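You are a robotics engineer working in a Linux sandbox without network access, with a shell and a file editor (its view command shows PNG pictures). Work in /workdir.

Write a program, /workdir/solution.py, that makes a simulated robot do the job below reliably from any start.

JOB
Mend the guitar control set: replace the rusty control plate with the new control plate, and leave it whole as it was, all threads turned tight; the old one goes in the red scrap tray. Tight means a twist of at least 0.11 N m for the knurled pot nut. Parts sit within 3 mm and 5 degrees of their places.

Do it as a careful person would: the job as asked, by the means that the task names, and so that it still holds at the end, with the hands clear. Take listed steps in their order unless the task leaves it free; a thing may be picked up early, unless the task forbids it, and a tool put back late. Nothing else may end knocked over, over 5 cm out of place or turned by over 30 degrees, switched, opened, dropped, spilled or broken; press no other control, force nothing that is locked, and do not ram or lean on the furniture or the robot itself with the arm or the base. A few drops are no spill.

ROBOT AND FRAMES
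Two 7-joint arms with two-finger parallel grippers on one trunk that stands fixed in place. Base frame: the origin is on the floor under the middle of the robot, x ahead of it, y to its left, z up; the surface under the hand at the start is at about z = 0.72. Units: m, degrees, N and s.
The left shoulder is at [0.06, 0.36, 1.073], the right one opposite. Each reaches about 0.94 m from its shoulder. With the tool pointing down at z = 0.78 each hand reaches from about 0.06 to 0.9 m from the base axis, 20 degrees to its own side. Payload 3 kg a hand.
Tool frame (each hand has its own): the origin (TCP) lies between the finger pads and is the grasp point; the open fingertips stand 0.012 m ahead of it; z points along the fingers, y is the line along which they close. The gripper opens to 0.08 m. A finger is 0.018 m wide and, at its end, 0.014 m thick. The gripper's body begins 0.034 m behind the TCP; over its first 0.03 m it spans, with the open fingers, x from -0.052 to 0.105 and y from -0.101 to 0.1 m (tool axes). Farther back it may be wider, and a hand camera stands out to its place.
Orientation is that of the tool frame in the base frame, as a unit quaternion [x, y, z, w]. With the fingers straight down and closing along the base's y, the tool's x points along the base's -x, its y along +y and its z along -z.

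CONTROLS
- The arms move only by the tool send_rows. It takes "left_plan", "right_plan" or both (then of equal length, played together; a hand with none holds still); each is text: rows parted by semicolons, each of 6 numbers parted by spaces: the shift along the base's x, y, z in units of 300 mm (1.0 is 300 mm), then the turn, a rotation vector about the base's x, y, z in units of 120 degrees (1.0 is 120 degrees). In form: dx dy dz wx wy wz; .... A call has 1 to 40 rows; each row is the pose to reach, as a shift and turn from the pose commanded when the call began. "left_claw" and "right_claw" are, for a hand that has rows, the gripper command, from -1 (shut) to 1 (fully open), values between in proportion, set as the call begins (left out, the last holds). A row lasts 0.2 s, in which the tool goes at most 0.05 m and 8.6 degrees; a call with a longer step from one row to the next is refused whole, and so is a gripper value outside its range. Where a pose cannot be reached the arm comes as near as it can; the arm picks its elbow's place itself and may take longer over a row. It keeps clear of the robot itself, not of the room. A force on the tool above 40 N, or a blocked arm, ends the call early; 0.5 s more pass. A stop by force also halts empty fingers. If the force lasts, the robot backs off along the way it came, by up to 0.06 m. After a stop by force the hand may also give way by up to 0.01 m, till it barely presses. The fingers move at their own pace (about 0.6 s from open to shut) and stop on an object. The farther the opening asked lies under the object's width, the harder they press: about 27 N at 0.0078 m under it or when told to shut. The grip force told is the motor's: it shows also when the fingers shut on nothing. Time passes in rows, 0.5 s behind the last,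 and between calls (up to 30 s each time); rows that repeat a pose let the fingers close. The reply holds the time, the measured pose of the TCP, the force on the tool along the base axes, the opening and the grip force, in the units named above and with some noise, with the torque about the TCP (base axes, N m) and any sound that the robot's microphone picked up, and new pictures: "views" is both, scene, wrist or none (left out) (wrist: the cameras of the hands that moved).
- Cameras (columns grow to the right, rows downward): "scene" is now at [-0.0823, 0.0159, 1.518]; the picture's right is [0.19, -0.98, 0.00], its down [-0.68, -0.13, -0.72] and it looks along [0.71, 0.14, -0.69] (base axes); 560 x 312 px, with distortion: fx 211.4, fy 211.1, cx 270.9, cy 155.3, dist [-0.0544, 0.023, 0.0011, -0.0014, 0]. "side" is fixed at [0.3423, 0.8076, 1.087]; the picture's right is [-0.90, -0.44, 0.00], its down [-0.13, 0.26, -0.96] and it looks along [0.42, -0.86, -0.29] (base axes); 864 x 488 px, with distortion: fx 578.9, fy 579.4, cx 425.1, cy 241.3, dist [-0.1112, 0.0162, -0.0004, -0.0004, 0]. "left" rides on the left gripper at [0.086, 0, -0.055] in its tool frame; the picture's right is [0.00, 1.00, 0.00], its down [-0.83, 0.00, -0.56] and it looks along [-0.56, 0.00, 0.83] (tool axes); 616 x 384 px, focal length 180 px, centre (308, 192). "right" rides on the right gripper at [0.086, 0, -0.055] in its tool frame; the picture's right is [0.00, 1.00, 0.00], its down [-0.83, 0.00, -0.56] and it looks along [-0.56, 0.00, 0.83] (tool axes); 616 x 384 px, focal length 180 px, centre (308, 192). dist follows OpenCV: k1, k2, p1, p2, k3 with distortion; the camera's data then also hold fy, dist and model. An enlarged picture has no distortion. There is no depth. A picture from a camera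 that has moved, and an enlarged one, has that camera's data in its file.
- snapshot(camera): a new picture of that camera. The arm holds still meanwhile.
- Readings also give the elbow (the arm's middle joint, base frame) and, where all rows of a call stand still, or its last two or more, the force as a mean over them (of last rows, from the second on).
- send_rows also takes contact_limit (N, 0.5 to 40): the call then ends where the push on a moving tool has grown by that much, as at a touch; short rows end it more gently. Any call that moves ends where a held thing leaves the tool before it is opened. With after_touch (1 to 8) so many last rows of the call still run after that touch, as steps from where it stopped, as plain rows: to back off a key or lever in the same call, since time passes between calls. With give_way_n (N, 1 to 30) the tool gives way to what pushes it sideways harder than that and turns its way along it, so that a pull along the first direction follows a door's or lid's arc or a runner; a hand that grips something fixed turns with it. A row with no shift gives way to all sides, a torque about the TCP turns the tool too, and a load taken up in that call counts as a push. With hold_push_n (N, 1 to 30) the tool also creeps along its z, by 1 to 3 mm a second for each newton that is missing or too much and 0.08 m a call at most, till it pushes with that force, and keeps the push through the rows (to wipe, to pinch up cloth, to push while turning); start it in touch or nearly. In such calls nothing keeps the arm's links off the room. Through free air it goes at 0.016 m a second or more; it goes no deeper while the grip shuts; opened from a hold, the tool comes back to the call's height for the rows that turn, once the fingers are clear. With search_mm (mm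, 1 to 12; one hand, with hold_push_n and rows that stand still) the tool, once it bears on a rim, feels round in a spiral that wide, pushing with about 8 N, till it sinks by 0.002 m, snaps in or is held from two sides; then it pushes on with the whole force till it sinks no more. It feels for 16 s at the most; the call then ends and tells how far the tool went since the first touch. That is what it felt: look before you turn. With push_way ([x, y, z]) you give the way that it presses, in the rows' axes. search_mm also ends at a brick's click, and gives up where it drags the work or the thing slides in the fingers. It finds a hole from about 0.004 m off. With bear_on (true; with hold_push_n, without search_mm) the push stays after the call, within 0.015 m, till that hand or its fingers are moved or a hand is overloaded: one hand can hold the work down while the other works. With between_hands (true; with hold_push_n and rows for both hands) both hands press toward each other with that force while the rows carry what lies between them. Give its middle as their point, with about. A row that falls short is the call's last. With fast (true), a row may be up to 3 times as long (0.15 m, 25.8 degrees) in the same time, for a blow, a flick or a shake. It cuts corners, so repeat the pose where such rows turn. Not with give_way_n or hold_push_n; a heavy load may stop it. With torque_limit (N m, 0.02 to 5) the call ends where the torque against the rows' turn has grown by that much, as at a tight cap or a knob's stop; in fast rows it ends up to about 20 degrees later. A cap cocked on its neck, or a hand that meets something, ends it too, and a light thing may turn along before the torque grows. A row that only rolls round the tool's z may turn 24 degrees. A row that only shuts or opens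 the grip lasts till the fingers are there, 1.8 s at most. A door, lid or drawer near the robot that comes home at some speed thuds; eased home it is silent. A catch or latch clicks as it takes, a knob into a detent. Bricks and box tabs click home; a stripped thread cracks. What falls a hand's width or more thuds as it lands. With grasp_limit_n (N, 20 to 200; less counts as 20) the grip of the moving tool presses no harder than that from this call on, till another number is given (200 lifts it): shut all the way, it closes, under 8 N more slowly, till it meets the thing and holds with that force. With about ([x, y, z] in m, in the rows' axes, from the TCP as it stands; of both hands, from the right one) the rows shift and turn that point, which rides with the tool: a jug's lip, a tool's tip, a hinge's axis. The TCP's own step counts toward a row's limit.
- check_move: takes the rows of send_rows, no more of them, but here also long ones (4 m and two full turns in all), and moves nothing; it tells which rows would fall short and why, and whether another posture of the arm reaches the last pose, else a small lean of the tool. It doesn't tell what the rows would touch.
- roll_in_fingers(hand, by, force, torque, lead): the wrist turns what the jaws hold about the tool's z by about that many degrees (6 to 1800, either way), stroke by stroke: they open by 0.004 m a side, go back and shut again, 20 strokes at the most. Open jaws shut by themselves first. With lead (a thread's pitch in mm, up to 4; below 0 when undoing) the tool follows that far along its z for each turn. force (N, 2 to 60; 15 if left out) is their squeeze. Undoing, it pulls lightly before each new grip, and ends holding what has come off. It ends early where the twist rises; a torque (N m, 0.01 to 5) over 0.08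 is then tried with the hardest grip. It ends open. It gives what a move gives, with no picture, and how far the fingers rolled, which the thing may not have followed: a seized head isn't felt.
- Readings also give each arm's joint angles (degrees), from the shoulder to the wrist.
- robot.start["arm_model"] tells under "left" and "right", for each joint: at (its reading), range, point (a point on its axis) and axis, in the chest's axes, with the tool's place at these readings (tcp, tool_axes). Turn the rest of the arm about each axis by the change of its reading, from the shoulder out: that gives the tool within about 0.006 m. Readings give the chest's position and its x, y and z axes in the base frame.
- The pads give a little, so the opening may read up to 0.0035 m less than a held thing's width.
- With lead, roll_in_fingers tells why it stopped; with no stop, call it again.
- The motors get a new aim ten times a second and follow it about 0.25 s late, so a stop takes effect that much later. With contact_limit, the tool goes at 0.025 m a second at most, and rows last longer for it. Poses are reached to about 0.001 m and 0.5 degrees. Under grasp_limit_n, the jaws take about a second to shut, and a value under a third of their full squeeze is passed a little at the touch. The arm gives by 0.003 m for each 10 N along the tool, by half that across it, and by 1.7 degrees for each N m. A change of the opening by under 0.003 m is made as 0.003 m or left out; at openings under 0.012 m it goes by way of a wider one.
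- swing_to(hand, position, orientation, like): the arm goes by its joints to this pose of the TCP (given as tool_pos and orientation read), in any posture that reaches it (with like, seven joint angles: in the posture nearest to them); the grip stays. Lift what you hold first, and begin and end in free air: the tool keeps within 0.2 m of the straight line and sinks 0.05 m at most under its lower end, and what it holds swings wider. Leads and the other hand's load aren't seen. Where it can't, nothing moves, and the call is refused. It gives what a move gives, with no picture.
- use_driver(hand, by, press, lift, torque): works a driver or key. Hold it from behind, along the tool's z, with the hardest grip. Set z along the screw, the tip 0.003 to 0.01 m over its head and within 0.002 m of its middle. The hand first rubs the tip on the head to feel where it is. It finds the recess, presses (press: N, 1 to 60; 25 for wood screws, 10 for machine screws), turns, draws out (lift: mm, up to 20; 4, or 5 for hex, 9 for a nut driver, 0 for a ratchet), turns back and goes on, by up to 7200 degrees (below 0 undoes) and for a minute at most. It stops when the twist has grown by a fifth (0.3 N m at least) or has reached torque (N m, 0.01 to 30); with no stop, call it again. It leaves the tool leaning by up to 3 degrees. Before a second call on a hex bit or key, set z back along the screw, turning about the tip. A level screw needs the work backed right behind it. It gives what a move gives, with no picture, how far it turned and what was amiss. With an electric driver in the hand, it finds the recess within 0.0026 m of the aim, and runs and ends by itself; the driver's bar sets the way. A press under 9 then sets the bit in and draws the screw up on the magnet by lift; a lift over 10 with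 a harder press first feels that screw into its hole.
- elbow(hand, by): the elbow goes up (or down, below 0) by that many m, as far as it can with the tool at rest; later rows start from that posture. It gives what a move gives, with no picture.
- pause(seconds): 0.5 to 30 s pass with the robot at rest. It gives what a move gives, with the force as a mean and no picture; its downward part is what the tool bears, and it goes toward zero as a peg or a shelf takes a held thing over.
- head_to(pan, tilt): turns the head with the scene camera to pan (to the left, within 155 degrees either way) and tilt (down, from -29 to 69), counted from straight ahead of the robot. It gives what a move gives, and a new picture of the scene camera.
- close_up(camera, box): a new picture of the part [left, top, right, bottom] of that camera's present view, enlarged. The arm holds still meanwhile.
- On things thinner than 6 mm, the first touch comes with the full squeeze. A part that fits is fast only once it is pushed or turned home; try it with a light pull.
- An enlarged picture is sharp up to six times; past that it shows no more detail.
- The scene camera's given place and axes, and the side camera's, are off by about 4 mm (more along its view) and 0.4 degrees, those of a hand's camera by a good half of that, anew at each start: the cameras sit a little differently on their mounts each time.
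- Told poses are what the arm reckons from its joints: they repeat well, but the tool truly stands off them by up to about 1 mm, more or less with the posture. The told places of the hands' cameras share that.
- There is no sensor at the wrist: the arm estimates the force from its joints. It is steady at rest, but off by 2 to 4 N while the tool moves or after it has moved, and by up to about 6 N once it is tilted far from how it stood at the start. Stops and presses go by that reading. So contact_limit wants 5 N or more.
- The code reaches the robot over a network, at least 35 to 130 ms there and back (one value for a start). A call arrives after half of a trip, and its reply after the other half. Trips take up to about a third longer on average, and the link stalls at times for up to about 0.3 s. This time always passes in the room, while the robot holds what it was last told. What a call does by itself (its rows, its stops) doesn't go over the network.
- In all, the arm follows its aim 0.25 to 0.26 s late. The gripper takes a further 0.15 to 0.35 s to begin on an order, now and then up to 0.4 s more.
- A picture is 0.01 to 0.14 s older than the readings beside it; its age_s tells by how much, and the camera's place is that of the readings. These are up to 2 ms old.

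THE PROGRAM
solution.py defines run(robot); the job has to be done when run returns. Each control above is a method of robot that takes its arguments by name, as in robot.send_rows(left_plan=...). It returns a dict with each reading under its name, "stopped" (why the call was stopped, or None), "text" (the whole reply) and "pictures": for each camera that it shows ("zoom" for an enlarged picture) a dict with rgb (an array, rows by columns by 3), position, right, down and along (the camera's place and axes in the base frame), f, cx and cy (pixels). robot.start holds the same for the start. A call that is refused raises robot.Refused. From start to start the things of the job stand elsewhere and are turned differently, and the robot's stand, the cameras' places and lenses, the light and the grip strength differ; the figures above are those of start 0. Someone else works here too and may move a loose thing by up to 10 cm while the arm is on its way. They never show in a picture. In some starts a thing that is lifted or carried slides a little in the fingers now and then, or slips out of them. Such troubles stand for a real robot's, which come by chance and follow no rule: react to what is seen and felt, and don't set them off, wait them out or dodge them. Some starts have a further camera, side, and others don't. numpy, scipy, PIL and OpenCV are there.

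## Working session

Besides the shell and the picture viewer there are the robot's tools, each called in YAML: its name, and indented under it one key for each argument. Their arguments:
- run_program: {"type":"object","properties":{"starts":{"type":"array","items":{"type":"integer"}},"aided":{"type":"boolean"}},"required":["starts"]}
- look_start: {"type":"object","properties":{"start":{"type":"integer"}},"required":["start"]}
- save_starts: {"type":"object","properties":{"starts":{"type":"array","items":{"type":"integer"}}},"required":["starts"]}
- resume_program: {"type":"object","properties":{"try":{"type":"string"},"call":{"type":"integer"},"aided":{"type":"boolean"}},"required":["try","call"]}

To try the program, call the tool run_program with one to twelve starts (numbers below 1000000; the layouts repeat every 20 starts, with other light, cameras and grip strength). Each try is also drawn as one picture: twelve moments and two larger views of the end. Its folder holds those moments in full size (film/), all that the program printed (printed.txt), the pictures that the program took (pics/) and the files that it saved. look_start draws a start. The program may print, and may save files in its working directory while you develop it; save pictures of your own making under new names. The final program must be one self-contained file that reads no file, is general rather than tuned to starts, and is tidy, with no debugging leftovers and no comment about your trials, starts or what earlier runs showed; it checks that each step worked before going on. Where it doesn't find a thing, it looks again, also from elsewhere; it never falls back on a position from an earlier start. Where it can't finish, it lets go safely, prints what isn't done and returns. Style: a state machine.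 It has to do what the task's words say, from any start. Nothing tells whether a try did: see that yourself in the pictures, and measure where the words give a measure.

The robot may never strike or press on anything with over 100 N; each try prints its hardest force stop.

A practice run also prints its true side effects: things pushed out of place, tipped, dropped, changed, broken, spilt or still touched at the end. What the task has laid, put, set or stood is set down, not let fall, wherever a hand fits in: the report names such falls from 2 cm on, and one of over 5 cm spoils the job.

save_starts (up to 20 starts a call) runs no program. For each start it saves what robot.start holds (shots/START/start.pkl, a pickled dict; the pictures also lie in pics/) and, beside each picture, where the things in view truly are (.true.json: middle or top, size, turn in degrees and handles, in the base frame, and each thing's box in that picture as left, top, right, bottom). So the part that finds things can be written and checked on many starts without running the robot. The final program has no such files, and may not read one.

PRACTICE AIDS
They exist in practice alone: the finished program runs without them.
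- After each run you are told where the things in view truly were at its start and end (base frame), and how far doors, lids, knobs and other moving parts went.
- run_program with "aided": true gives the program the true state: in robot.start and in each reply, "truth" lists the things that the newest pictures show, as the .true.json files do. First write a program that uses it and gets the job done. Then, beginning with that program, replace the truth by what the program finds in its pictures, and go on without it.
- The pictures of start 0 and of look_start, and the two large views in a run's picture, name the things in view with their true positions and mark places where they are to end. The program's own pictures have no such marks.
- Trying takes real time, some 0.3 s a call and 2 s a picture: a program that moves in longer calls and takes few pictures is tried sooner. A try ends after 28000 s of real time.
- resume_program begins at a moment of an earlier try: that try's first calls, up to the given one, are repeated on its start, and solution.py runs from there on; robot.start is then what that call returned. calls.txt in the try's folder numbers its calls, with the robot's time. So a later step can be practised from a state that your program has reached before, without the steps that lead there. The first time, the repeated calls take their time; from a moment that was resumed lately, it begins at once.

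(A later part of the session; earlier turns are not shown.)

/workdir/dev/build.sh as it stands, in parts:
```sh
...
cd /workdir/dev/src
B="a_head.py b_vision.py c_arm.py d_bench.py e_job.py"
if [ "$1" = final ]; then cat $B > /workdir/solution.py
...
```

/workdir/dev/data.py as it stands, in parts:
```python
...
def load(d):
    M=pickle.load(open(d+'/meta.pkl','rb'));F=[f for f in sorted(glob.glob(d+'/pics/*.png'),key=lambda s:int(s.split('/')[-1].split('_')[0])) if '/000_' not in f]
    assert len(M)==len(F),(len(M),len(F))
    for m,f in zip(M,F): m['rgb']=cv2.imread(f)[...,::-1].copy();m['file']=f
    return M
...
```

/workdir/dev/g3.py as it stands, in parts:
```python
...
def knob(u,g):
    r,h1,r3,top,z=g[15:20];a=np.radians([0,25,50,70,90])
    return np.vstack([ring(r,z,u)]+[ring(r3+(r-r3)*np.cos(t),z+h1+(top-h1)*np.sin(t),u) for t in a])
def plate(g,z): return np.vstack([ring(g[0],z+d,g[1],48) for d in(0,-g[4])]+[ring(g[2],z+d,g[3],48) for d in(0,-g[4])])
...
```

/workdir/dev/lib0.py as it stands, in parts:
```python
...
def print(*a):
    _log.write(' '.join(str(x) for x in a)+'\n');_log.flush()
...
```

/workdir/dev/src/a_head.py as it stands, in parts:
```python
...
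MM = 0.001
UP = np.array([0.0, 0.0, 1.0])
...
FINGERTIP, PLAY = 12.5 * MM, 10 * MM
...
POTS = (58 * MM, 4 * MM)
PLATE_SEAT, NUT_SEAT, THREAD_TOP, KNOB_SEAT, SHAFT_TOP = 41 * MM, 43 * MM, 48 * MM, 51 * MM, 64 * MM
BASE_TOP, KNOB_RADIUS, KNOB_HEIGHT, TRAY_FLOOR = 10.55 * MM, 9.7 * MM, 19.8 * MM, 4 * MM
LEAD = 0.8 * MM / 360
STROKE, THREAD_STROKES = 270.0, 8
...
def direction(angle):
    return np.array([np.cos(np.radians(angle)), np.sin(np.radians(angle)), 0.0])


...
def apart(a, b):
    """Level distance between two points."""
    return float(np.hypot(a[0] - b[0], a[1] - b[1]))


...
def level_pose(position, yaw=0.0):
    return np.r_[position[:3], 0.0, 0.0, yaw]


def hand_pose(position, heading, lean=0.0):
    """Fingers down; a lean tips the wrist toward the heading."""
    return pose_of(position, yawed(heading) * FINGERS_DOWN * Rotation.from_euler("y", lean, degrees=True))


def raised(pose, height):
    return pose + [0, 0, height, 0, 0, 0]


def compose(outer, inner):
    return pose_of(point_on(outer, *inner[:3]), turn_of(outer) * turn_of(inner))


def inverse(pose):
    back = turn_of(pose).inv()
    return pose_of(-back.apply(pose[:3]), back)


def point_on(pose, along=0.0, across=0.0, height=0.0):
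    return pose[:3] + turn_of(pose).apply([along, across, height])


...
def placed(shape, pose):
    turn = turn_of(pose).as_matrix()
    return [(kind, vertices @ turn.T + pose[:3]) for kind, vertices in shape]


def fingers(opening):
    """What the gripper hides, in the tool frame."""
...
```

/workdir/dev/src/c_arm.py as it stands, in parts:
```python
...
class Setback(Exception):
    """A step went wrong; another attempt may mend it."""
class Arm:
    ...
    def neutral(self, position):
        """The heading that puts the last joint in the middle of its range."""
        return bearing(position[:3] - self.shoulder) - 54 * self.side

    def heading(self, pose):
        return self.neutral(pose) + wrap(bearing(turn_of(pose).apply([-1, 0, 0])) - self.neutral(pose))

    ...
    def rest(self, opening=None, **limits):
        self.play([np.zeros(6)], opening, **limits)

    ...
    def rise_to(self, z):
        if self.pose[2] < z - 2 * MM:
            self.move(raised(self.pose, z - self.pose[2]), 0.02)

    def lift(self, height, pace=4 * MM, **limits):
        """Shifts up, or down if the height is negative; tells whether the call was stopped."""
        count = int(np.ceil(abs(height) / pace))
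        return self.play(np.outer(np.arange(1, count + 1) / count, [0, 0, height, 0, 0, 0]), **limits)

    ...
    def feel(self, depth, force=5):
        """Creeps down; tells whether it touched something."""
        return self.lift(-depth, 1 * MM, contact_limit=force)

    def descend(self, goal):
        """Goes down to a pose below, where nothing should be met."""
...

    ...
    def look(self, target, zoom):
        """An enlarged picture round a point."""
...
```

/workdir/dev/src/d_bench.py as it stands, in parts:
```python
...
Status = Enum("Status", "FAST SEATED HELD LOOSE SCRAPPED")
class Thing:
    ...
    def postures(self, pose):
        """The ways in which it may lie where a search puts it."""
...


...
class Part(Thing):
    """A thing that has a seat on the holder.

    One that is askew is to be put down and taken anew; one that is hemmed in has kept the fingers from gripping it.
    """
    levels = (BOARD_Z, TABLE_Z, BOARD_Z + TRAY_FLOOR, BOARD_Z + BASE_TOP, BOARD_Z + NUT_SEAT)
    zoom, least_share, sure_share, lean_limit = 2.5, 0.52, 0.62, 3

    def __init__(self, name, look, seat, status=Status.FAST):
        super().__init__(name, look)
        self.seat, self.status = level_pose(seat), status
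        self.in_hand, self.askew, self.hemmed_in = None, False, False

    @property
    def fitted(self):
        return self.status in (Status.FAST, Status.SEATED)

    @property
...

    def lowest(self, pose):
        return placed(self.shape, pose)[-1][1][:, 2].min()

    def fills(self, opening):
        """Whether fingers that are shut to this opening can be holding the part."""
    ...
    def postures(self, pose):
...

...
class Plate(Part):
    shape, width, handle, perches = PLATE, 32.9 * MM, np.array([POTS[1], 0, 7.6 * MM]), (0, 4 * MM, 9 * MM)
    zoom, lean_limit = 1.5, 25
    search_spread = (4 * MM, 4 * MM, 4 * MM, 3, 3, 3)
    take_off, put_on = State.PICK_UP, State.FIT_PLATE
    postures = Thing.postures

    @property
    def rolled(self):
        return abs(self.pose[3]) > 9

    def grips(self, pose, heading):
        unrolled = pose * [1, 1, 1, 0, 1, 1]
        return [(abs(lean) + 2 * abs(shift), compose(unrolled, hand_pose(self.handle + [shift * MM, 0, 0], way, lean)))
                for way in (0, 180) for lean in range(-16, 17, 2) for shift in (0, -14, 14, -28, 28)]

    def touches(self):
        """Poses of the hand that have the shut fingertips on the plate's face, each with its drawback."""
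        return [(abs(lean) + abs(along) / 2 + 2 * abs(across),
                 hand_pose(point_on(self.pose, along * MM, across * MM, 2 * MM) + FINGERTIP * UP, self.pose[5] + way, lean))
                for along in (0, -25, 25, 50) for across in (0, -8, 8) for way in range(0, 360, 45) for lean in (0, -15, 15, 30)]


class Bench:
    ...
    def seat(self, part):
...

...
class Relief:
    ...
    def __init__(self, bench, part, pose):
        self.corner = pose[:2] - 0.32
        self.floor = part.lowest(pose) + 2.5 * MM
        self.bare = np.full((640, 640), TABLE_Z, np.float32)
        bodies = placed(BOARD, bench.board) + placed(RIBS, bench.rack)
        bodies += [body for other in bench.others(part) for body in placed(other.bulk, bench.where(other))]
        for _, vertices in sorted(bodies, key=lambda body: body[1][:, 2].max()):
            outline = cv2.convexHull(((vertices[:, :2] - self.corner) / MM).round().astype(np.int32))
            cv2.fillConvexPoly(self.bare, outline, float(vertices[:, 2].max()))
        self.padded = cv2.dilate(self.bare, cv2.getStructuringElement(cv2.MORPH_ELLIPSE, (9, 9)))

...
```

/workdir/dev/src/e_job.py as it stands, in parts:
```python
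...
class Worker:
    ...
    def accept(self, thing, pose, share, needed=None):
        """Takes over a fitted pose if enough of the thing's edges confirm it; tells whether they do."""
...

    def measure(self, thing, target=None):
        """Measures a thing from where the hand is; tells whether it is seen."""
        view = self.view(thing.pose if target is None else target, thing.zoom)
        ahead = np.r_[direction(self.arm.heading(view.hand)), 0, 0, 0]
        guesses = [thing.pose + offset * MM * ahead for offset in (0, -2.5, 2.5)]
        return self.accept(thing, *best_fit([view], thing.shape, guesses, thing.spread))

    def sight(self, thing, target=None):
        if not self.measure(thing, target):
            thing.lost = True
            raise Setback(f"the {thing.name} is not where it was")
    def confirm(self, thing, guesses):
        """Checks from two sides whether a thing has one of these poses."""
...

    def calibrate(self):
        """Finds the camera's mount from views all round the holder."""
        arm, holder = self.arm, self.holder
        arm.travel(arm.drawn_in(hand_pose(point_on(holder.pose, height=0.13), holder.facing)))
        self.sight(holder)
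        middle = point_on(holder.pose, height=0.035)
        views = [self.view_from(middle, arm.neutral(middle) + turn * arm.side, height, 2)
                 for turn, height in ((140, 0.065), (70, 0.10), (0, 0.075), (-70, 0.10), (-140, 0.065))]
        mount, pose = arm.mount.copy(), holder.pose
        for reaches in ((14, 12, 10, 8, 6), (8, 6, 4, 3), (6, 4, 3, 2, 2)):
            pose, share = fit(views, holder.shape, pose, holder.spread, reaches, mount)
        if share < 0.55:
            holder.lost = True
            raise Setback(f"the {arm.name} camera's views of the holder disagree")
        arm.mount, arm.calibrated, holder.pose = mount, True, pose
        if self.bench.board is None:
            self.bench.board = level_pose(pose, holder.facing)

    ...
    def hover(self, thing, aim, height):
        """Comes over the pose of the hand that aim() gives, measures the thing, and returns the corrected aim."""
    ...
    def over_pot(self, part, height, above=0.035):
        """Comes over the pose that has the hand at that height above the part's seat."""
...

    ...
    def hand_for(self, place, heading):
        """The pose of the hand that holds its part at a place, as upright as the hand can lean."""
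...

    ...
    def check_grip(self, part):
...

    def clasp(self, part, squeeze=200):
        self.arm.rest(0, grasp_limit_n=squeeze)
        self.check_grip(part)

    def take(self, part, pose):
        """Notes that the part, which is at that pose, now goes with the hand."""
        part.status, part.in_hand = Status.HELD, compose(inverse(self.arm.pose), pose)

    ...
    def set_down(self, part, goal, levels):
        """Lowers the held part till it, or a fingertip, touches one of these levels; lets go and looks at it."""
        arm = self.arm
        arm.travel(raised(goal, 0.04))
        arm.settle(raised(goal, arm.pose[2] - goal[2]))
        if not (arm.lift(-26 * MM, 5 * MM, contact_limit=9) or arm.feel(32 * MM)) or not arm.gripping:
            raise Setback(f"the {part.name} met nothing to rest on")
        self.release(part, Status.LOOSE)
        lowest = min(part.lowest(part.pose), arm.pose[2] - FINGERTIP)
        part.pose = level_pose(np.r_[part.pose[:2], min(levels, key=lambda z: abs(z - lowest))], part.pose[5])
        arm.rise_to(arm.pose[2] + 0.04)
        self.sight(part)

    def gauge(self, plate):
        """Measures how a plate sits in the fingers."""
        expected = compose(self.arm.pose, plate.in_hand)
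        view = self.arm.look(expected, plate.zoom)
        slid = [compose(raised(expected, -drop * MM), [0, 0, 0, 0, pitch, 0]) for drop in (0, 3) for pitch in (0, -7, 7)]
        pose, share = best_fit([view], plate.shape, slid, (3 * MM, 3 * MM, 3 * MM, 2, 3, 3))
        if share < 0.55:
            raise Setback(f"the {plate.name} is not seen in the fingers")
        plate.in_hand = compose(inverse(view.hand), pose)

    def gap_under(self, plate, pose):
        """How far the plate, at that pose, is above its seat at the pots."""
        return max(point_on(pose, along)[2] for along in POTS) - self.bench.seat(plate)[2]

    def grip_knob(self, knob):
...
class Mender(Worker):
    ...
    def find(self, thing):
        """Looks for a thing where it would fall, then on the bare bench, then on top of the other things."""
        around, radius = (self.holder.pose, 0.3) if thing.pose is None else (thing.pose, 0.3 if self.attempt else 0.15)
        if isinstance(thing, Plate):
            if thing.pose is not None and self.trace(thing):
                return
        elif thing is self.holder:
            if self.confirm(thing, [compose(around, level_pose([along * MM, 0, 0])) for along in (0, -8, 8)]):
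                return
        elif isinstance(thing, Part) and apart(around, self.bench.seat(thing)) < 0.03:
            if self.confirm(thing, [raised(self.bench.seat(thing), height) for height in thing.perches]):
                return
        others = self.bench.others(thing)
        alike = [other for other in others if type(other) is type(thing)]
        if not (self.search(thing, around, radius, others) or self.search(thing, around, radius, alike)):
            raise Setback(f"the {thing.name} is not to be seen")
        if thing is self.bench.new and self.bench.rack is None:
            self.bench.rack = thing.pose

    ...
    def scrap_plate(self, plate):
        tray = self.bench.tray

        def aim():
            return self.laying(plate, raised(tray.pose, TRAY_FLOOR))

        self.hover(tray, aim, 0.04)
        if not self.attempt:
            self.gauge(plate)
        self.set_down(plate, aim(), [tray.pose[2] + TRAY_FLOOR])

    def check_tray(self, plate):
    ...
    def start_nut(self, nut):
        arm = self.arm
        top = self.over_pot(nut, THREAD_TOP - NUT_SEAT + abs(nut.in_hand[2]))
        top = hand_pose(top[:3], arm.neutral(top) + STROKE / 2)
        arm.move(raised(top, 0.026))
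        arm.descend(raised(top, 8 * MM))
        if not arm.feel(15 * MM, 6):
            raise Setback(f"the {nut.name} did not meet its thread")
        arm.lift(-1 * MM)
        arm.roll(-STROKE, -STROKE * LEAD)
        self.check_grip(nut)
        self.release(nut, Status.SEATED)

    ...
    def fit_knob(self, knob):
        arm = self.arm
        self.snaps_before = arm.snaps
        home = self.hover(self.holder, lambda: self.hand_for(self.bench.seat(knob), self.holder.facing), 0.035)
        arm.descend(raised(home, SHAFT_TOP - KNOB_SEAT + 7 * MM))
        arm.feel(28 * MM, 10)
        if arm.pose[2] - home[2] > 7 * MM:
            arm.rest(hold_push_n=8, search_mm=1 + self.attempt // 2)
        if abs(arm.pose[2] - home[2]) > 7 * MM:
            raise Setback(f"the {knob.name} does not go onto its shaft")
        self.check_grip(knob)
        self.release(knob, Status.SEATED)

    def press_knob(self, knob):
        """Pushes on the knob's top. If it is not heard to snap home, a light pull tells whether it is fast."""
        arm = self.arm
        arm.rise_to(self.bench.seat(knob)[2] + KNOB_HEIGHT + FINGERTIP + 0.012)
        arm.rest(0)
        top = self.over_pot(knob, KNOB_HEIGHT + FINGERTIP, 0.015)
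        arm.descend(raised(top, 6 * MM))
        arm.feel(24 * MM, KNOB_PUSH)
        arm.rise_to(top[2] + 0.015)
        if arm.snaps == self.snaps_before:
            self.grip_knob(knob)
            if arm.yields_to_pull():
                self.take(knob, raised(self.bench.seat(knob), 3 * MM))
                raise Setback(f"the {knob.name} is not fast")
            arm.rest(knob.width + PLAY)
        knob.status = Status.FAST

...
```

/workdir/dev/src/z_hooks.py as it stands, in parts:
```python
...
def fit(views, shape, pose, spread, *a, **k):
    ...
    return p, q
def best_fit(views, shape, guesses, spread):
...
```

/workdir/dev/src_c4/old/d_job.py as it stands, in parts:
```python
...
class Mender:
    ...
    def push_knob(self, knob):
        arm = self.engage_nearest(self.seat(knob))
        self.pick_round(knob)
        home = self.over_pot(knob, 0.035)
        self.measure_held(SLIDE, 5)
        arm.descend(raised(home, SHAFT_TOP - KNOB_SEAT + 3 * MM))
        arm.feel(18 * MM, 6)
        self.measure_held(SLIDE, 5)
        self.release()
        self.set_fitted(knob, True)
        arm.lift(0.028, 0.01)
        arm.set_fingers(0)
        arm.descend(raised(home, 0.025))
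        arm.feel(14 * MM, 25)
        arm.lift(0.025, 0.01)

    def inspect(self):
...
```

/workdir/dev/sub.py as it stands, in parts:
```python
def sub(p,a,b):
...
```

```bash
cd /workdir/dev; cp -r src src_c6; cat > /tmp/ed.py <<'EOF'
from sub import sub
E='e_job.py'; D='d_bench.py'
# calibration from both ends of the holder
sub(E, '''        mount, pose = arm.mount.copy(), holder.pose
        for reaches in ((14, 12, 10, 8, 6), (8, 6, 4, 3), (6, 4, 3, 2, 2)):
            pose, share = fit(views, holder.shape, pose, holder.spread, reaches, mount)
        if share < 0.55:
''', '''
        def adjusted(pose):
            mount = arm.mount.copy()
            for reaches in ((14, 12, 10, 8, 6), (8, 6, 4, 3), (6, 4, 3, 2, 2)):
                pose, share = fit(views, holder.shape, pose, holder.spread, reaches, mount)
            return share, pose, mount

        share, pose, mount = max(map(adjusted, holder.postures(holder.pose)), key=lambda result: result[0])
        if share < holder.least_share:
''')
# measure with levels
sub(E, '''    def measure(self, thing, target=None):
        """Measures a thing from where the hand is; tells whether it is seen."""
        view = self.view(thing.pose if target is None else target, thing.zoom)
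        ahead = np.r_[direction(self.arm.heading(view.hand)), 0, 0, 0]
        guesses = [thing.pose + offset * MM * ahead for offset in (0, -2.5, 2.5)]
        return self.accept(thing, *best_fit([view], thing.shape, guesses, thing.spread))

    def sight(self, thing, target=None):
        if not self.measure(thing, target):
''', '''    def measure(self, thing, target=None, poses=None):
        """Measures a thing, near its last pose or these poses, from where the hand is; tells whether it is seen."""
        view = self.view(thing.pose if target is None else target, thing.zoom)
        ahead = np.r_[direction(self.arm.heading(view.hand)), 0, 0, 0]
        guesses = [pose + offset * MM * ahead for pose in poses or [thing.pose] for offset in (0, -2.5, 2.5)]
        return self.accept(thing, *best_fit([view], thing.shape, guesses, thing.spread))

    def sight(self, thing, target=None, poses=None):
        if not self.measure(thing, target, poses):
''')
sub(E, '''        lowest = min(part.lowest(part.pose), arm.pose[2] - FINGERTIP)
        part.pose = level_pose(np.r_[part.pose[:2], min(levels, key=lambda z: abs(z - lowest))], part.pose[5])
        arm.rise_to(arm.pose[2] + 0.04)
        self.sight(part)
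''', '''        arm.rise_to(arm.pose[2] + 0.04)
        self.sight(part, poses=[level_pose(np.r_[part.pose[:2], z], part.pose[5]) for z in levels])
''')
sub(D, '''    def lowest(self, pose):
        return placed(self.shape, pose)[-1][1][:, 2].min()

''', '')
sub(D, "self.floor = part.lowest(pose) + 2.5 * MM", "self.floor = placed(part.shape, pose)[-1][1][:, 2].min() + 2.5 * MM")
# gauge any part
sub(E, '''    def gauge(self, plate):
        """Measures how a plate sits in the fingers."""
        expected = compose(self.arm.pose, plate.in_hand)
        view = self.arm.look(expected, plate.zoom)
        slid = [compose(raised(expected, -drop * MM), [0, 0, 0, 0, pitch, 0]) for drop in (0, 3) for pitch in (0, -7, 7)]
        pose, share = best_fit([view], plate.shape, slid, (3 * MM, 3 * MM, 3 * MM, 2, 3, 3))
        if share < 0.55:
            raise Setback(f"the {plate.name} is not seen in the fingers")
        plate.in_hand = compose(inverse(view.hand), pose)

    def gap_under(self, plate, pose):
        """How far the plate, at that pose, is above its seat at the pots."""
        return max(point_on(pose, along)[2] for along in POTS) - self.bench.seat(plate)[2]
''', '''    def gauge(self, part):
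        """Measures how the held part sits in the fingers, in which it may have slid; returns its pose."""
        expected = compose(self.arm.pose, part.in_hand)
        view = self.arm.look(expected, part.zoom)
        slid = [compose(raised(expected, -drop * MM), [0, 0, 0, 0, pitch, 0]) for drop, pitch in part.slides]
        pose, share = best_fit([view], part.shape, slid, part.grip_spread)
        if share < part.least_share:
            raise Setback(f"the {part.name} is not seen in the fingers")
        part.in_hand = compose(inverse(view.hand), pose)
        return pose

    def gap_under(self, part, pose):
        """How far the part, at that pose, is above its seat at the pots."""
        return max(point_on(pose, along)[2] for along in part.bores) - self.bench.seat(part)[2]
''')
sub(D, '''    zoom, least_share, sure_share, lean_limit = 2.5, 0.52, 0.62, 3
''', '''    zoom, least_share, sure_share, lean_limit = 2.5, 0.52, 0.62, 3
    bores, slides = (0,), [(drop, 0) for drop in (0, 3, 6, 9, 12, -3, -6)]
    grip_spread = (0.5 * MM, 0.5 * MM, 3 * MM, 0, 0, 0)
''')
sub(D, '''    zoom, lean_limit = 1.5, 25
    search_spread = (4 * MM, 4 * MM, 4 * MM, 3, 3, 3)
''', '''    zoom, lean_limit = 1.5, 25
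    bores, slides = POTS, [(drop, pitch) for drop in (0, 3) for pitch in (0, -7, 7)]
    search_spread, grip_spread = (4 * MM, 4 * MM, 4 * MM, 3, 3, 3), (3 * MM, 3 * MM, 3 * MM, 2, 3, 3)
''')
sub(E, '''        self.gauge(plate)
        if self.gap_under(plate, compose(arm.pose, plate.in_hand)) > 5 * MM:
''', '''        if self.gap_under(plate, self.gauge(plate)) > 5 * MM:
''')
sub(E, '''        top = self.over_pot(nut, THREAD_TOP - NUT_SEAT + abs(nut.in_hand[2]))
        top = hand_pose(top[:3], arm.neutral(top) + STROKE / 2)
''', '''        top = self.over_pot(nut, THREAD_TOP - NUT_SEAT + nut.handle[2])
        self.gauge(nut)
        top = hand_pose(top[:3] + (nut.in_hand[2] - nut.handle[2]) * UP, arm.neutral(top) + STROKE / 2)
''')
sub(E, '''        self.snaps_before = arm.snaps
        home = self.hover(self.holder, lambda: self.hand_for(self.bench.seat(knob), self.holder.facing), 0.035)
        arm.descend(raised(home, SHAFT_TOP - KNOB_SEAT + 7 * MM))
        arm.feel(28 * MM, 10)
        if arm.pose[2] - home[2] > 7 * MM:
            arm.rest(hold_push_n=8, search_mm=1 + self.attempt // 2)
        if abs(arm.pose[2] - home[2]) > 7 * MM:
            raise Setback(f"the {knob.name} does not go onto its shaft")
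''', '''        self.snaps_before = arm.snaps

        def aim():
            return self.hand_for(self.bench.seat(knob), self.holder.facing)

        self.hover(self.holder, aim, 0.035)
        self.gauge(knob)
        arm.descend(raised(aim(), SHAFT_TOP - KNOB_SEAT + 7 * MM))
        arm.feel(28 * MM, 10)
        if self.gap_under(knob, self.gauge(knob)) > 7 * MM:
            arm.rest(hold_push_n=8, search_mm=1 + self.attempt // 2)
        if abs(arm.pose[2] - aim()[2]) > 7 * MM or apart(arm.pose, aim()) > 5 * MM:
            raise Setback(f"the {knob.name} does not go onto its shaft")
''')
sub(E, '''        arm.rise_to(top[2] + 0.015)
        if arm.snaps''', '''        arm.lift(0.025, 0.01)
        if arm.snaps''')
sub(E, '''    def clasp(self, part, squeeze=200):
        self.arm.rest(0, grasp_limit_n=squeeze)
        self.check_grip(part)
''', '''    def clasp(self, part, squeeze=200):
        """Shuts the fingers on a part. If they go on to the bare pot, the part has left its seat."""
        self.arm.rest(0, grasp_limit_n=squeeze)
        if part.fitted and self.arm.gripping and self.arm.opening < BUSH_WIDTH + MM:
            part.status, part.pose, part.lost = Status.LOOSE, self.bench.seat(part), True
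        self.check_grip(part)
''')
sub('a_head.py', '''BASE_TOP, KNOB_RADIUS, KNOB_HEIGHT, TRAY_FLOOR = 10.55 * MM, 9.7 * MM, 19.8 * MM, 4 * MM
''', '''BASE_TOP, BUSH_WIDTH, KNOB_RADIUS, KNOB_HEIGHT, TRAY_FLOOR = 10.55 * MM, 9.5 * MM, 9.7 * MM, 19.8 * MM, 4 * MM
''')
sub(E, '''            if self.confirm(thing, [raised(self.bench.seat(thing), height) for height in thing.perches]):
                return
''', '''            if self.confirm(thing, [raised(self.bench.seat(thing), height) for height in thing.perches]):
                thing.status = Status.SEATED if apart(thing.pose, self.bench.seat(thing)) < 2 * MM else Status.LOOSE
                return
''')
EOF
PYTHONPATH=. python3 /tmp/ed.py; ./build.sh; grep -n "in_hand\[2\]\|perches" src/*.py | cut -c1-150
```

```text
1542 /workdir/solution.py
src/d_bench.py:109:    shape, width, handle, perches = KNOB, 18.5 * MM, 14 * MM * UP, (0.5 * MM,)
src/d_bench.py:125:    shape, width, handle, perches = NUT, 14.4 * MM, 13.2 * MM * UP, (THREAD_TOP - NUT_SEAT, 7 * MM)
src/d_bench.py:130:    shape, width, handle, perches = PLATE, 32.9 * MM, np.array([POTS[1], 0, 7.6 * MM]), (0, 4 * MM, 9 * MM)
src/e_job.py:389:            if self.confirm(thing, [raised(self.bench.seat(thing), height) for height in thing.perches]):
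src/e_job.py:498:        guesses = [raised(self.bench.seat(plate), height) for height in plate.perches]
src/e_job.py:509:        top = hand_pose(top[:3] + (nut.in_hand[2] - nut.handle[2]) * UP, arm.neutral(top) + STROKE / 2)
```

run_program:
  starts: [130,136,137,138,139,140,141,142,143,144,145,146]
  aided: true

```text
start 130: the program ran to its end; ended at 931 s after 542 calls; force stops 0; side effects: none; picture: runs/037_start130/film.png
truly, at the start (base frame, m): new control plate middle [0.645, 0.215, 0.739], turned -90.0 degrees; knurled pot nut middle [0.685, 0.016, 0.775], turned -90.0 degrees; knurled control knob middle [0.685, 0.016, 0.79], turned -90.0 degrees; knurled pot nut middle [0.685, -0.038, 0.775], turned -90.0 degrees; knurled control knob middle [0.685, -0.038, 0.79], turned -90.0 degrees; rusty control plate middle [0.685, 0.02, 0.771], turned -90.0 degrees; scrap tray top [0.695, -0.18, 0.733], turned -90.0 degrees; red scrap tray middle [0.695, -0.18, 0.74], turned -90.0 degrees; harness holder middle [0.685, 0.02, 0.761], turned -90.0 degrees; repair parts board middle [0.695, 0.02, 0.729], turned -90.0 degrees; blue flannel middle [0.83, -0.401, 0.737], its own corners [[0.8, -0.328, 0.721], [0.756, -0.429, 0.722], [0.853, -0.497, 0.727], [0.904, -0.321, 0.723]], 30% lying open
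truly, at the end (base frame, m): new control plate middle [0.684, 0.02, 0.771], turned -90.0 degrees; knurled pot nut middle [0.684, 0.016, 0.775], turned -1.0 degrees; knurled control knob middle [0.684, 0.016, 0.79], turned -90.0 degrees; knurled pot nut middle [0.684, -0.038, 0.775], turned -73.0 degrees; knurled control knob middle [0.684, -0.038, 0.79], turned -113.0 degrees; rusty control plate middle [0.696, -0.179, 0.734], turned 180.0 degrees; scrap tray top [0.695, -0.18, 0.733], turned -90.0 degrees
The new plate is on, the nuts are tight, the knobs are fast and the rusty plate is in the tray.
calls 542 t 930.5 cpu 19

start 136: the program ran to its end; ended at 938 s after 537 calls; force stops 0; side effects: none; picture: runs/037_start136/film.png
truly, at the start (base frame, m): new control plate middle [0.545, 0.215, 0.739], turned -90.0 degrees; knurled pot nut middle [0.585, 0.016, 0.775], turned -90.0 degrees; knurled control knob middle [0.585, 0.016, 0.79], turned -90.0 degrees; knurled pot nut middle [0.585, -0.038, 0.775], turned -90.0 degrees; knurled control knob middle [0.585, -0.038, 0.79], turned -90.0 degrees; rusty control plate middle [0.585, 0.02, 0.771], turned -90.0 degrees; scrap tray top [0.595, -0.18, 0.733], turned -90.0 degrees; red scrap tray middle [0.595, -0.18, 0.74], turned -90.0 degrees; repair leaflet middle [0.844, -0.091, 0.853], turned -83.0 degrees; blue flannel middle [0.73, -0.401, 0.737], its own corners [[0.7, -0.328, 0.721], [0.656, -0.429, 0.722], [0.753, -0.497, 0.727], [0.804, -0.321, 0.723]], 30% lying open; harness holder middle [0.585, 0.02, 0.761], turned -90.0 degrees; repair parts board middle [0.595, 0.02, 0.729], turned -90.0 degrees
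truly, at the end (base frame, m): new control plate middle [0.584, 0.02, 0.771], turned -91.0 degrees; knurled pot nut middle [0.584, 0.016, 0.775], turned -57.0 degrees; knurled control knob middle [0.584, 0.016, 0.79], turned -87.0 degrees; knurled pot nut middle [0.583, -0.038, 0.775], turned 158.0 degrees; knurled control knob middle [0.583, -0.038, 0.79], turned -89.0 degrees; rusty control plate middle [0.596, -0.18, 0.734], turned 180.0 degrees; scrap tray top [0.595, -0.181, 0.733], turned -90.0 degrees; blue flannel middle [0.73, -0.401, 0.737], its own corners [[0.7, -0.328, 0.721], [0.656, -0.429, 0.722], [0.753, -0.497, 0.727], [0.804, -0.321, 0.723]], 30% lying open; red scrap tray middle [0.595, -0.181, 0.74], turned -90.0 degrees
! 221 pick_up the rusty plate is not in the fingers
The new plate is on, the nuts are tight, the knobs are fast and the rusty plate is in the tray.
calls 537 t 937.6 cpu 24

start 137: the program ran to its end; ended at 950 s after 535 calls; force stops 0; side effects: none; picture: runs/037_start137/film.png
truly, at the start (base frame, m): new control plate middle [0.545, 0.215, 0.739], turned -90.0 degrees; knurled pot nut middle [0.585, 0.016, 0.775], turned -90.0 degrees; knurled control knob middle [0.585, 0.016, 0.79], turned -90.0 degrees; knurled pot nut middle [0.585, -0.038, 0.775], turned -90.0 degrees; knurled control knob middle [0.585, -0.038, 0.79], turned -90.0 degrees; rusty control plate middle [0.585, 0.02, 0.771], turned -90.0 degrees; scrap tray top [0.595, -0.18, 0.733], turned -90.0 degrees; red scrap tray middle [0.595, -0.18, 0.74], turned -90.0 degrees; blue flannel middle [0.73, -0.401, 0.737], its own corners [[0.7, -0.328, 0.721], [0.656, -0.429, 0.722], [0.753, -0.497, 0.727], [0.804, -0.321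, 0.723]], 30% lying open; repair leaflet middle [0.841, -0.041, 0.853], turned -93.0 degrees; harness holder middle [0.585, 0.02, 0.761], turned -90.0 degrees; repair parts board middle [0.595, 0.02, 0.729], turned -90.0 degrees
truly, at the end (base frame, m): new control plate middle [0.584, 0.019, 0.771], turned -89.0 degrees; knurled pot nut middle [0.584, 0.015, 0.775], turned -66.0 degrees; knurled control knob middle [0.584, 0.015, 0.79], turned -91.0 degrees; knurled pot nut middle [0.584, -0.039, 0.775], turned -100.0 degrees; knurled control knob middle [0.584, -0.039, 0.79], turned -88.0 degrees; rusty control plate middle [0.595, -0.18, 0.734], turned 180.0 degrees; scrap tray top [0.595, -0.18, 0.733], turned -90.0 degrees; blue flannel middle [0.73, -0.401, 0.737], its own corners [[0.7, -0.328, 0.721], [0.656, -0.429, 0.722], [0.753, -0.497, 0.727], [0.804, -0.321, 0.723]], 30% lying open; red scrap tray middle [0.595, -0.18, 0.74], turned -90.0 degrees
! 207 pick_up the rusty plate is not in the fingers
! 377 pick_up the middle nut is not where it was
The new plate is on, the nuts are tight, the knobs are fast and the rusty plate is in the tray.
calls 535 t 950.0 cpu 26

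start 138: the program ran to its end; ended at 876 s after 502 calls; force stops 1, the hardest at 40 N; side effects: none; picture: runs/037_start138/film.png
truly, at the start (base frame, m): new control plate middle [0.595, 0.165, 0.739], turned -90.0 degrees; knurled pot nut middle [0.635, -0.034, 0.775], turned -90.0 degrees; knurled control knob middle [0.635, -0.034, 0.79], turned -90.0 degrees; knurled pot nut middle [0.635, -0.088, 0.775], turned -90.0 degrees; knurled control knob middle [0.635, -0.088, 0.79], turned -90.0 degrees; rusty control plate middle [0.635, -0.03, 0.771], turned -90.0 degrees; scrap tray top [0.645, -0.23, 0.733], turned -90.0 degrees; red scrap tray middle [0.645, -0.23, 0.74], turned -90.0 degrees; blue flannel middle [0.78, -0.451, 0.737], its own corners [[0.75, -0.378, 0.721], [0.706, -0.479, 0.722], [0.803, -0.547, 0.727], [0.854, -0.371, 0.723]], 30% lying open; harness holder middle [0.635, -0.03, 0.761], turned -90.0 degrees; repair parts board middle [0.645, -0.03, 0.729], turned -90.0 degrees; repair leaflet middle [0.887, -0.136, 0.853], turned -85.0 degrees
truly, at the end (base frame, m): new control plate middle [0.636, -0.029, 0.771], turned -90.0 degrees; knurled pot nut middle [0.636, -0.033, 0.775], turned -164.0 degrees; knurled control knob middle [0.636, -0.033, 0.79], turned -91.0 degrees; knurled pot nut middle [0.636, -0.087, 0.775], turned -121.0 degrees; knurled control knob middle [0.636, -0.087, 0.79], turned -88.0 degrees; rusty control plate middle [0.646, -0.23, 0.734], turned 180.0 degrees; scrap tray top [0.645, -0.23, 0.733], turned -90.0 degrees; red scrap tray middle [0.645, -0.23, 0.74], turned -90.0 degrees; blue flannel middle [0.78, -0.451, 0.737], its own corners [[0.75, -0.378, 0.721],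 [0.706, -0.479, 0.722], [0.803, -0.547, 0.727], [0.854, -0.371, 0.723]], 30% lying open
The new plate is on, the nuts are tight, the knobs are fast and the rusty plate is in the tray.
calls 502 t 876.0 cpu 18

start 139: the program ran to its end; ended at 1017 s after 604 calls; force stops 0; side effects: none; picture: runs/037_start139/film.png
truly, at the start (base frame, m): new control plate middle [0.645, 0.165, 0.739], turned -90.0 degrees; knurled pot nut middle [0.685, -0.034, 0.775], turned -90.0 degrees; knurled control knob middle [0.685, -0.034, 0.79], turned -90.0 degrees; knurled pot nut middle [0.685, -0.088, 0.775], turned -90.0 degrees; knurled control knob middle [0.685, -0.088, 0.79], turned -90.0 degrees; rusty control plate middle [0.685, -0.03, 0.771], turned -90.0 degrees; scrap tray top [0.695, -0.23, 0.733], turned -90.0 degrees; red scrap tray middle [0.695, -0.23, 0.74], turned -90.0 degrees; blue flannel middle [0.83, -0.451, 0.737], its own corners [[0.8, -0.378, 0.721], [0.756, -0.479, 0.722], [0.853, -0.547, 0.727], [0.904, -0.371, 0.723]], 30% lying open; harness holder middle [0.685, -0.03, 0.761], turned -90.0 degrees; repair parts board middle [0.695, -0.03, 0.729], turned -90.0 degrees
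truly, at the end (base frame, m): new control plate middle [0.686, -0.031, 0.771], turned -91.0 degrees; knurled pot nut middle [0.686, -0.034, 0.775], turned 62.0 degrees; knurled control knob middle [0.686, -0.034, 0.79], turned -90.0 degrees; knurled pot nut middle [0.684, -0.088, 0.775], turned 120.0 degrees; knurled control knob middle [0.684, -0.088, 0.79], turned 161.0 degrees; rusty control plate middle [0.692, -0.23, 0.734], turned 180.0 degrees; scrap tray top [0.695, -0.23, 0.733], turned -90.0 degrees; red scrap tray middle [0.695, -0.23, 0.74], turned -90.0 degrees
! 371 pick_up the middle nut is not where it was
! 532 pick_up the outer knob is not in the fingers
The new plate is on, the nuts are tight, the knobs are fast and the rusty plate is in the tray.
calls 604 t 1016.8 cpu 24

start 140: the program ran to its end; ended at 856 s after 495 calls; force stops 0; side effects: none; picture: runs/037_start140/film.png
truly, at the start (base frame, m): new control plate middle [0.695, 0.315, 0.739], turned -90.0 degrees; knurled pot nut middle [0.735, 0.116, 0.775], turned -90.0 degrees; knurled control knob middle [0.735, 0.116, 0.79], turned -90.0 degrees; knurled pot nut middle [0.735, 0.062, 0.775], turned -90.0 degrees; knurled control knob middle [0.735, 0.062, 0.79], turned -90.0 degrees; rusty control plate middle [0.735, 0.12, 0.771], turned -90.0 degrees; scrap tray top [0.745, -0.08, 0.733], turned -90.0 degrees; red scrap tray middle [0.745, -0.08, 0.74], turned -90.0 degrees; harness holder middle [0.735, 0.12, 0.761], turned -90.0 degrees; repair parts board middle [0.745, 0.12, 0.729], turned -90.0 degrees; blue flannel middle [0.88, -0.301, 0.737], its own corners [[0.85, -0.228, 0.721], [0.806, -0.329, 0.722], [0.903, -0.397, 0.727],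 [0.954, -0.221, 0.723]], 30% lying open
truly, at the end (base frame, m): new control plate middle [0.737, 0.12, 0.771], turned -92.0 degrees; knurled pot nut middle [0.738, 0.116, 0.775], turned 128.0 degrees; knurled control knob middle [0.738, 0.116, 0.79], turned -93.0 degrees; knurled pot nut middle [0.736, 0.062, 0.775], turned 127.0 degrees; knurled control knob middle [0.736, 0.062, 0.79], turned -90.0 degrees; rusty control plate middle [0.747, -0.079, 0.734], turned 179.0 degrees; scrap tray top [0.745, -0.08, 0.733], turned -90.0 degrees
The new plate is on, the nuts are tight, the knobs are fast and the rusty plate is in the tray.
calls 495 t 856.2 cpu 17

start 141: the program ran to its end; ended at 833 s after 501 calls; force stops 0; side effects: none; picture: runs/037_start141/film.png
truly, at the start (base frame, m): new control plate middle [0.645, 0.115, 0.739], turned -90.0 degrees; knurled pot nut middle [0.685, -0.084, 0.775], turned -90.0 degrees; knurled control knob middle [0.685, -0.084, 0.79], turned -90.0 degrees; knurled pot nut middle [0.685, -0.138, 0.775], turned -90.0 degrees; knurled control knob middle [0.685, -0.138, 0.79], turned -90.0 degrees; rusty control plate middle [0.685, -0.08, 0.771], turned -90.0 degrees; scrap tray top [0.695, -0.28, 0.733], turned -90.0 degrees; red scrap tray middle [0.695, -0.28, 0.74], turned -90.0 degrees; harness holder middle [0.685, -0.08, 0.761], turned -90.0 degrees; repair parts board middle [0.695, -0.08, 0.729], turned -90.0 degrees; blue flannel middle [0.83, -0.501, 0.737], its own corners [[0.8, -0.428, 0.721], [0.756, -0.528, 0.722], [0.853, -0.597, 0.727], [0.904, -0.421, 0.723]], 30% lying open
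truly, at the end (base frame, m): new control plate middle [0.685, -0.081, 0.771], turned -91.0 degrees; knurled pot nut middle [0.685, -0.085, 0.775], turned -113.0 degrees; knurled control knob middle [0.685, -0.085, 0.79], turned -92.0 degrees; knurled pot nut middle [0.685, -0.139, 0.775], turned -115.0 degrees; knurled control knob middle [0.685, -0.139, 0.79], turned -91.0 degrees; rusty control plate middle [0.692, -0.28, 0.734], turned -180.0 degrees; scrap tray top [0.695, -0.28, 0.733], turned -90.0 degrees; red scrap tray middle [0.695, -0.28, 0.74], turned -90.0 degrees
The new plate is on, the nuts are tight, the knobs are fast and the rusty plate is in the tray.
calls 501 t 832.9 cpu 17

start 142: the program ran to its end; ended at 888 s after 521 calls; force stops 0; side effects: none; picture: runs/037_start142/film.png
truly, at the start (base frame, m): new control plate middle [0.545, 0.165, 0.739], turned -90.0 degrees; knurled pot nut middle [0.585, -0.034, 0.775], turned -90.0 degrees; knurled control knob middle [0.585, -0.034, 0.79], turned -90.0 degrees; knurled pot nut middle [0.585, -0.088, 0.775], turned -90.0 degrees; knurled control knob middle [0.585, -0.088, 0.79], turned -90.0 degrees; rusty control plate middle [0.585, -0.03, 0.771], turned -90.0 degrees; scrap tray top [0.595, -0.23, 0.733], turned -90.0 degrees; harness holder middle [0.585, -0.03, 0.761], turned -90.0 degrees; repair parts board middle [0.595, -0.03, 0.729], turned -90.0 degrees; red scrap tray middle [0.595, -0.23, 0.74], turned -90.0 degrees; blue flannel middle [0.73, -0.451, 0.737], its own corners [[0.7, -0.378, 0.721], [0.656, -0.478, 0.722], [0.753, -0.547, 0.727], [0.804, -0.371, 0.723]], 30% lying open; repair leaflet middle [0.844, -0.12, 0.853], turned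 -89.0 degrees
truly, at the end (base frame, m): new control plate middle [0.587, -0.032, 0.771], turned -91.0 degrees; knurled pot nut middle [0.586, -0.036, 0.775], turned -118.0 degrees; knurled control knob middle [0.586, -0.036, 0.79], turned -89.0 degrees; knurled pot nut middle [0.586, -0.09, 0.775], turned -104.0 degrees; knurled control knob middle [0.586, -0.09, 0.79], turned -86.0 degrees; rusty control plate middle [0.594, -0.229, 0.734], turned -180.0 degrees; scrap tray top [0.596, -0.23, 0.733], turned -90.0 degrees; red scrap tray middle [0.596, -0.23, 0.74], turned -90.0 degrees; blue flannel middle [0.73, -0.451, 0.737], its own corners [[0.7, -0.378, 0.721], [0.656, -0.478, 0.722], [0.753, -0.547, 0.727], [0.804, -0.371, 0.723]], 30% lying open
The new plate is on, the nuts are tight, the knobs are fast and the rusty plate is in the tray.
calls 521 t 888.2 cpu 18

start 143: the program ran to its end; ended at 846 s after 513 calls; force stops 0; side effects: none; picture: runs/037_start143/film.png
truly, at the start (base frame, m): new control plate middle [0.695, 0.165, 0.739], turned -90.0 degrees; knurled pot nut middle [0.735, -0.034, 0.775], turned -90.0 degrees; knurled control knob middle [0.735, -0.034, 0.79], turned -90.0 degrees; knurled pot nut middle [0.735, -0.088, 0.775], turned -90.0 degrees; knurled control knob middle [0.735, -0.088, 0.79], turned -90.0 degrees; rusty control plate middle [0.735, -0.03, 0.771], turned -90.0 degrees; scrap tray top [0.745, -0.23, 0.733], turned -90.0 degrees; red scrap tray middle [0.745, -0.23, 0.74], turned -90.0 degrees; harness holder middle [0.735, -0.03, 0.761], turned -90.0 degrees; repair parts board middle [0.745, -0.03, 0.729], turned -90.0 degrees; blue flannel middle [0.88, -0.451,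 0.737], its own corners [[0.85, -0.378, 0.721], [0.806, -0.479, 0.722], [0.903, -0.547, 0.727], [0.954, -0.371, 0.723]], 30% lying open
truly, at the end (base frame, m): new control plate middle [0.735, -0.031, 0.771], turned -91.0 degrees; knurled pot nut middle [0.735, -0.034, 0.775], turned -123.0 degrees; knurled control knob middle [0.735, -0.034, 0.79], turned -88.0 degrees; knurled pot nut middle [0.735, -0.088, 0.775], turned 146.0 degrees; knurled control knob middle [0.735, -0.088, 0.79], turned -95.0 degrees; rusty control plate middle [0.745, -0.231, 0.734], turned 180.0 degrees; scrap tray top [0.745, -0.23, 0.733], turned -90.0 degrees
The new plate is on, the nuts are tight, the knobs are fast and the rusty plate is in the tray.
calls 513 t 846.4 cpu 18

start 144: the program ran to its end; ended at 879 s after 516 calls; force stops 0; side effects: none; picture: runs/037_start144/film.png
truly, at the start (base frame, m): new control plate middle [0.545, 0.265, 0.739], turned -90.0 degrees; knurled pot nut middle [0.585, 0.066, 0.775], turned -90.0 degrees; knurled control knob middle [0.585, 0.066, 0.79], turned -90.0 degrees; knurled pot nut middle [0.585, 0.012, 0.775], turned -90.0 degrees; knurled control knob middle [0.585, 0.012, 0.79], turned -90.0 degrees; rusty control plate middle [0.585, 0.07, 0.771], turned -90.0 degrees; scrap tray top [0.595, -0.13, 0.733], turned -90.0 degrees; red scrap tray middle [0.595, -0.13, 0.74], turned -90.0 degrees; blue flannel middle [0.73, -0.351, 0.737], its own corners [[0.7, -0.278, 0.721], [0.656, -0.379, 0.722], [0.753, -0.447, 0.727], [0.804, -0.271, 0.723]], 30% lying open; repair leaflet middle [0.818, 0.002, 0.853], turned -90.0 degrees; harness holder middle [0.585, 0.07, 0.761], turned -90.0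 degrees; repair parts board middle [0.595, 0.07, 0.729], turned -90.0 degrees
truly, at the end (base frame, m): new control plate middle [0.585, 0.069, 0.771], turned -90.0 degrees; knurled pot nut middle [0.585, 0.066, 0.775], turned 130.0 degrees; knurled control knob middle [0.585, 0.066, 0.79], turned -90.0 degrees; knurled pot nut middle [0.585, 0.012, 0.775], turned -101.0 degrees; knurled control knob middle [0.585, 0.012, 0.79], turned -90.0 degrees; rusty control plate middle [0.596, -0.131, 0.734], turned -180.0 degrees; scrap tray top [0.595, -0.13, 0.733], turned -90.0 degrees; blue flannel middle [0.73, -0.351, 0.737], its own corners [[0.7, -0.278, 0.721], [0.656, -0.379, 0.722], [0.753, -0.447, 0.727], [0.804, -0.271, 0.723]], 30% lying open
The new plate is on, the nuts are tight, the knobs are fast and the rusty plate is in the tray.
calls 516 t 879.1 cpu 19

start 145: the program ran to its end; ended at 860 s after 517 calls; force stops 0; side effects: none; picture: runs/037_start145/film.png
truly, at the start (base frame, m): new control plate middle [0.545, 0.215, 0.739], turned -90.0 degrees; knurled pot nut middle [0.585, 0.016, 0.775], turned -90.0 degrees; knurled control knob middle [0.585, 0.016, 0.79], turned -90.0 degrees; knurled pot nut middle [0.585, -0.038, 0.775], turned -90.0 degrees; knurled control knob middle [0.585, -0.038, 0.79], turned -90.0 degrees; rusty control plate middle [0.585, 0.02, 0.771], turned -90.0 degrees; scrap tray top [0.595, -0.18, 0.733], turned -90.0 degrees; red scrap tray middle [0.595, -0.18, 0.74], turned -90.0 degrees; harness holder middle [0.585, 0.02, 0.761], turned -90.0 degrees; repair parts board middle [0.595, 0.02, 0.729], turned -90.0 degrees
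truly, at the end (base frame, m): new control plate middle [0.583, 0.018, 0.771], turned -90.0 degrees; knurled pot nut middle [0.584, 0.015, 0.775], turned 52.0 degrees; knurled control knob middle [0.584, 0.015, 0.79], turned -91.0 degrees; knurled pot nut middle [0.583, -0.039, 0.775], turned 156.0 degrees; knurled control knob middle [0.583, -0.039, 0.79], turned -91.0 degrees; rusty control plate middle [0.594, -0.18, 0.734], turned 180.0 degrees; scrap tray top [0.595, -0.18, 0.733], turned -90.0 degrees; blue flannel middle [0.73, -0.401, 0.737], its own corners [[0.7, -0.328, 0.721], [0.656, -0.429, 0.722], [0.753, -0.497, 0.727], [0.804, -0.321, 0.723]], 30% lying open; red scrap tray middle [0.595, -0.18, 0.74], turned -90.0 degrees
The new plate is on, the nuts are tight, the knobs are fast and the rusty plate is in the tray.
calls 517 t 859.7 cpu 18

start 146: the program ran to its end; ended at 875 s after 510 calls; force stops 0; side effects: none; picture: runs/037_start146/film.png
truly, at the start (base frame, m): new control plate middle [0.695, 0.215, 0.739], turned -90.0 degrees; knurled pot nut middle [0.735, 0.016, 0.775], turned -90.0 degrees; knurled control knob middle [0.735, 0.016, 0.79], turned -90.0 degrees; knurled pot nut middle [0.735, -0.038, 0.775], turned -90.0 degrees; knurled control knob middle [0.735, -0.038, 0.79], turned -90.0 degrees; rusty control plate middle [0.735, 0.02, 0.771], turned -90.0 degrees; scrap tray top [0.745, -0.18, 0.733], turned -90.0 degrees; red scrap tray middle [0.745, -0.18, 0.74], turned -90.0 degrees; harness holder middle [0.735, 0.02, 0.761], turned -90.0 degrees; repair parts board middle [0.745, 0.02, 0.729], turned -90.0 degrees
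truly, at the end (base frame, m): new control plate middle [0.734, 0.017, 0.771], turned -92.0 degrees; knurled pot nut middle [0.734, 0.013, 0.775], turned 161.0 degrees; knurled control knob middle [0.734, 0.013, 0.79], turned -70.0 degrees; knurled pot nut middle [0.732, -0.04, 0.775], turned -110.0 degrees; knurled control knob middle [0.732, -0.04, 0.79], turned -68.0 degrees; rusty control plate middle [0.743, -0.18, 0.734], turned -180.0 degrees; scrap tray top [0.746, -0.18, 0.733], turned -90.0 degrees
The new plate is on, the nuts are tight, the knobs are fast and the rusty plate is in the tray.
calls 510 t 874.9 cpu 18
```

```bash
cd /workdir/dev; python3 - <<'EOF'
import json
for t in json.load(open('/workdir/start0/pics/000_right.true.json')) if __import__('os').path.exists('/workdir/start0/pics/000_right.true.json') else json.load(open(sorted(__import__('glob').glob('/workdir/shots/0/pics/*right.true.json'))[0])):
    if 'knob' in str(t) or 'nut' in str(t): print(t)
EOF
for r in 037_start146 036_start131 037_start130; do echo $r; grep "TRUE knurled control\|== \(pull\|park.*knob\|pick_up.*knob\|fit_knob\|press\)" ../runs/$r/log.txt | sed -E 's/ +/ /g; s/TRUE knurled control//' | cut -c1-70 | tr '\n' ';'; echo; done
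```

```text
037_start146
 1 0.0  knob [0.735, 0.016, 0.79] -90.0 0; 1 0.0  knob [0.735, -0.038, 0.79] -90.0 0; 29 52.0 == pull_knob outer knob; 39 67.4 == park outer knob; 47 82.0  knob [0.735, 0.015, 0.79] -90.0 0; 47 82.0  knob [0.614, -0.022, 0.73] -90.0 0; 47 82.0 == pull_knob middle knob; 57 95.2 == park middle knob; 65 110.3  knob [0.579, -0.027, 0.73] -90.0 0; 449 763.2 == pick_up outer knob; 461 782.1 == fit_knob outer knob; 464 785.6  knob [0.731, -0.04, 0.825] -88.0 0; 468 791.1  knob [0.733, -0.041, 0.802] -85.0 8; 470 810.9 == press_knob outer knob; 474 814.7  knob [0.731, -0.04, 0.791] -68.0 0; 479 825.0 == pick_up middle knob; 483 831.2  knob [0.732, -0.041, 0.79] -68.0 0; 491 843.8 == fit_knob middle knob; 494 847.7  knob [0.733, 0.014, 0.825] -70.0 0; 498 855.4  knob [0.734, 0.014, 0.791] -70.0 0; 499 856.6 == press_knob middle knob; 508 869.4  knob [0.734, 0.013, 0.79] -70.0 0; 508 869.4  knob [0.732, -0.04, 0.79] -68.0 0;
036_start131
 1 0.0  knob [0.635, -0.034, 0.79] -90.0 0; 1 0.0  knob [0.635, -0.088, 0.79] -90.0 0; 29 50.7 == pull_knob outer knob; 39 66.3 == park outer knob; 47 80.7  knob [0.513, -0.072, 0.73] -68.0 0; 47 80.7 == pull_knob middle knob; 58 94.9 == park middle knob; 67 110.8  knob [0.479, -0.08, 0.73] -90.0 0; 461 773.6 == pick_up outer knob; 474 793.9 == fit_knob outer knob; 477 797.5  knob [0.634, -0.088, 0.825] -69.0 0; 480 806.6 == press_knob outer knob; 484 810.2  knob [0.634, -0.088, 0.791] -70.0 0; 487 817.4 == pick_up middle knob; 491 823.7  knob [0.634, -0.088, 0.79] -70.0 0; 500 837.4 == fit_knob middle knob; 503 841.3  knob [0.634, -0.035, 0.825] -87.0 0; 507 851.1 == press_knob middle knob; 511 854.8  knob [0.635, -0.034, 0.791] -87.0 0; 518 865.8  knob [0.635, -0.034, 0.79] -87.0 0;
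037_start130
 1 0.0  knob [0.685, 0.016, 0.79] -90.0 0; 1 0.0  knob [0.685, -0.038, 0.79] -90.0 0; 29 52.7 == pull_knob outer knob; 37 66.3 == park outer knob; 45 81.2  knob [0.563, -0.022, 0.73] -89.0 0; 45 81.2 == pull_knob middle knob; 54 94.2 == park middle knob; 64 112.0  knob [0.532, -0.016, 0.73] -90.0 0; 476 820.4 == pick_up outer knob; 490 847.9 == fit_knob outer knob; 493 851.6  knob [0.683, -0.038, 0.824] -122.0 0; 498 860.8  knob [0.684, -0.038, 0.791] -113.0 3; 499 862.0 == press_knob outer knob; 503 865.9  knob [0.683, -0.038, 0.791] -113.0 0; 506 873.5 == pick_up middle knob; 510 879.9  knob [0.683, -0.038, 0.79] -113.0 0; 519 894.1 == fit_knob middle knob; 522 898.1  knob [0.683, 0.016, 0.825] -90.0 0; 528 908.6  knob [0.684, 0.017, 0.791] -90.0 0; 528 908.6  knob [0.684, -0.038, 0.79] -113.0 0; 529 909.8 == press_knob middle knob; 533 913.6  knob [0.684, 0.016, 0.791] -90.0 0; 540 925.0  knob [0.684, 0.016, 0.79] -90.0 0;
```

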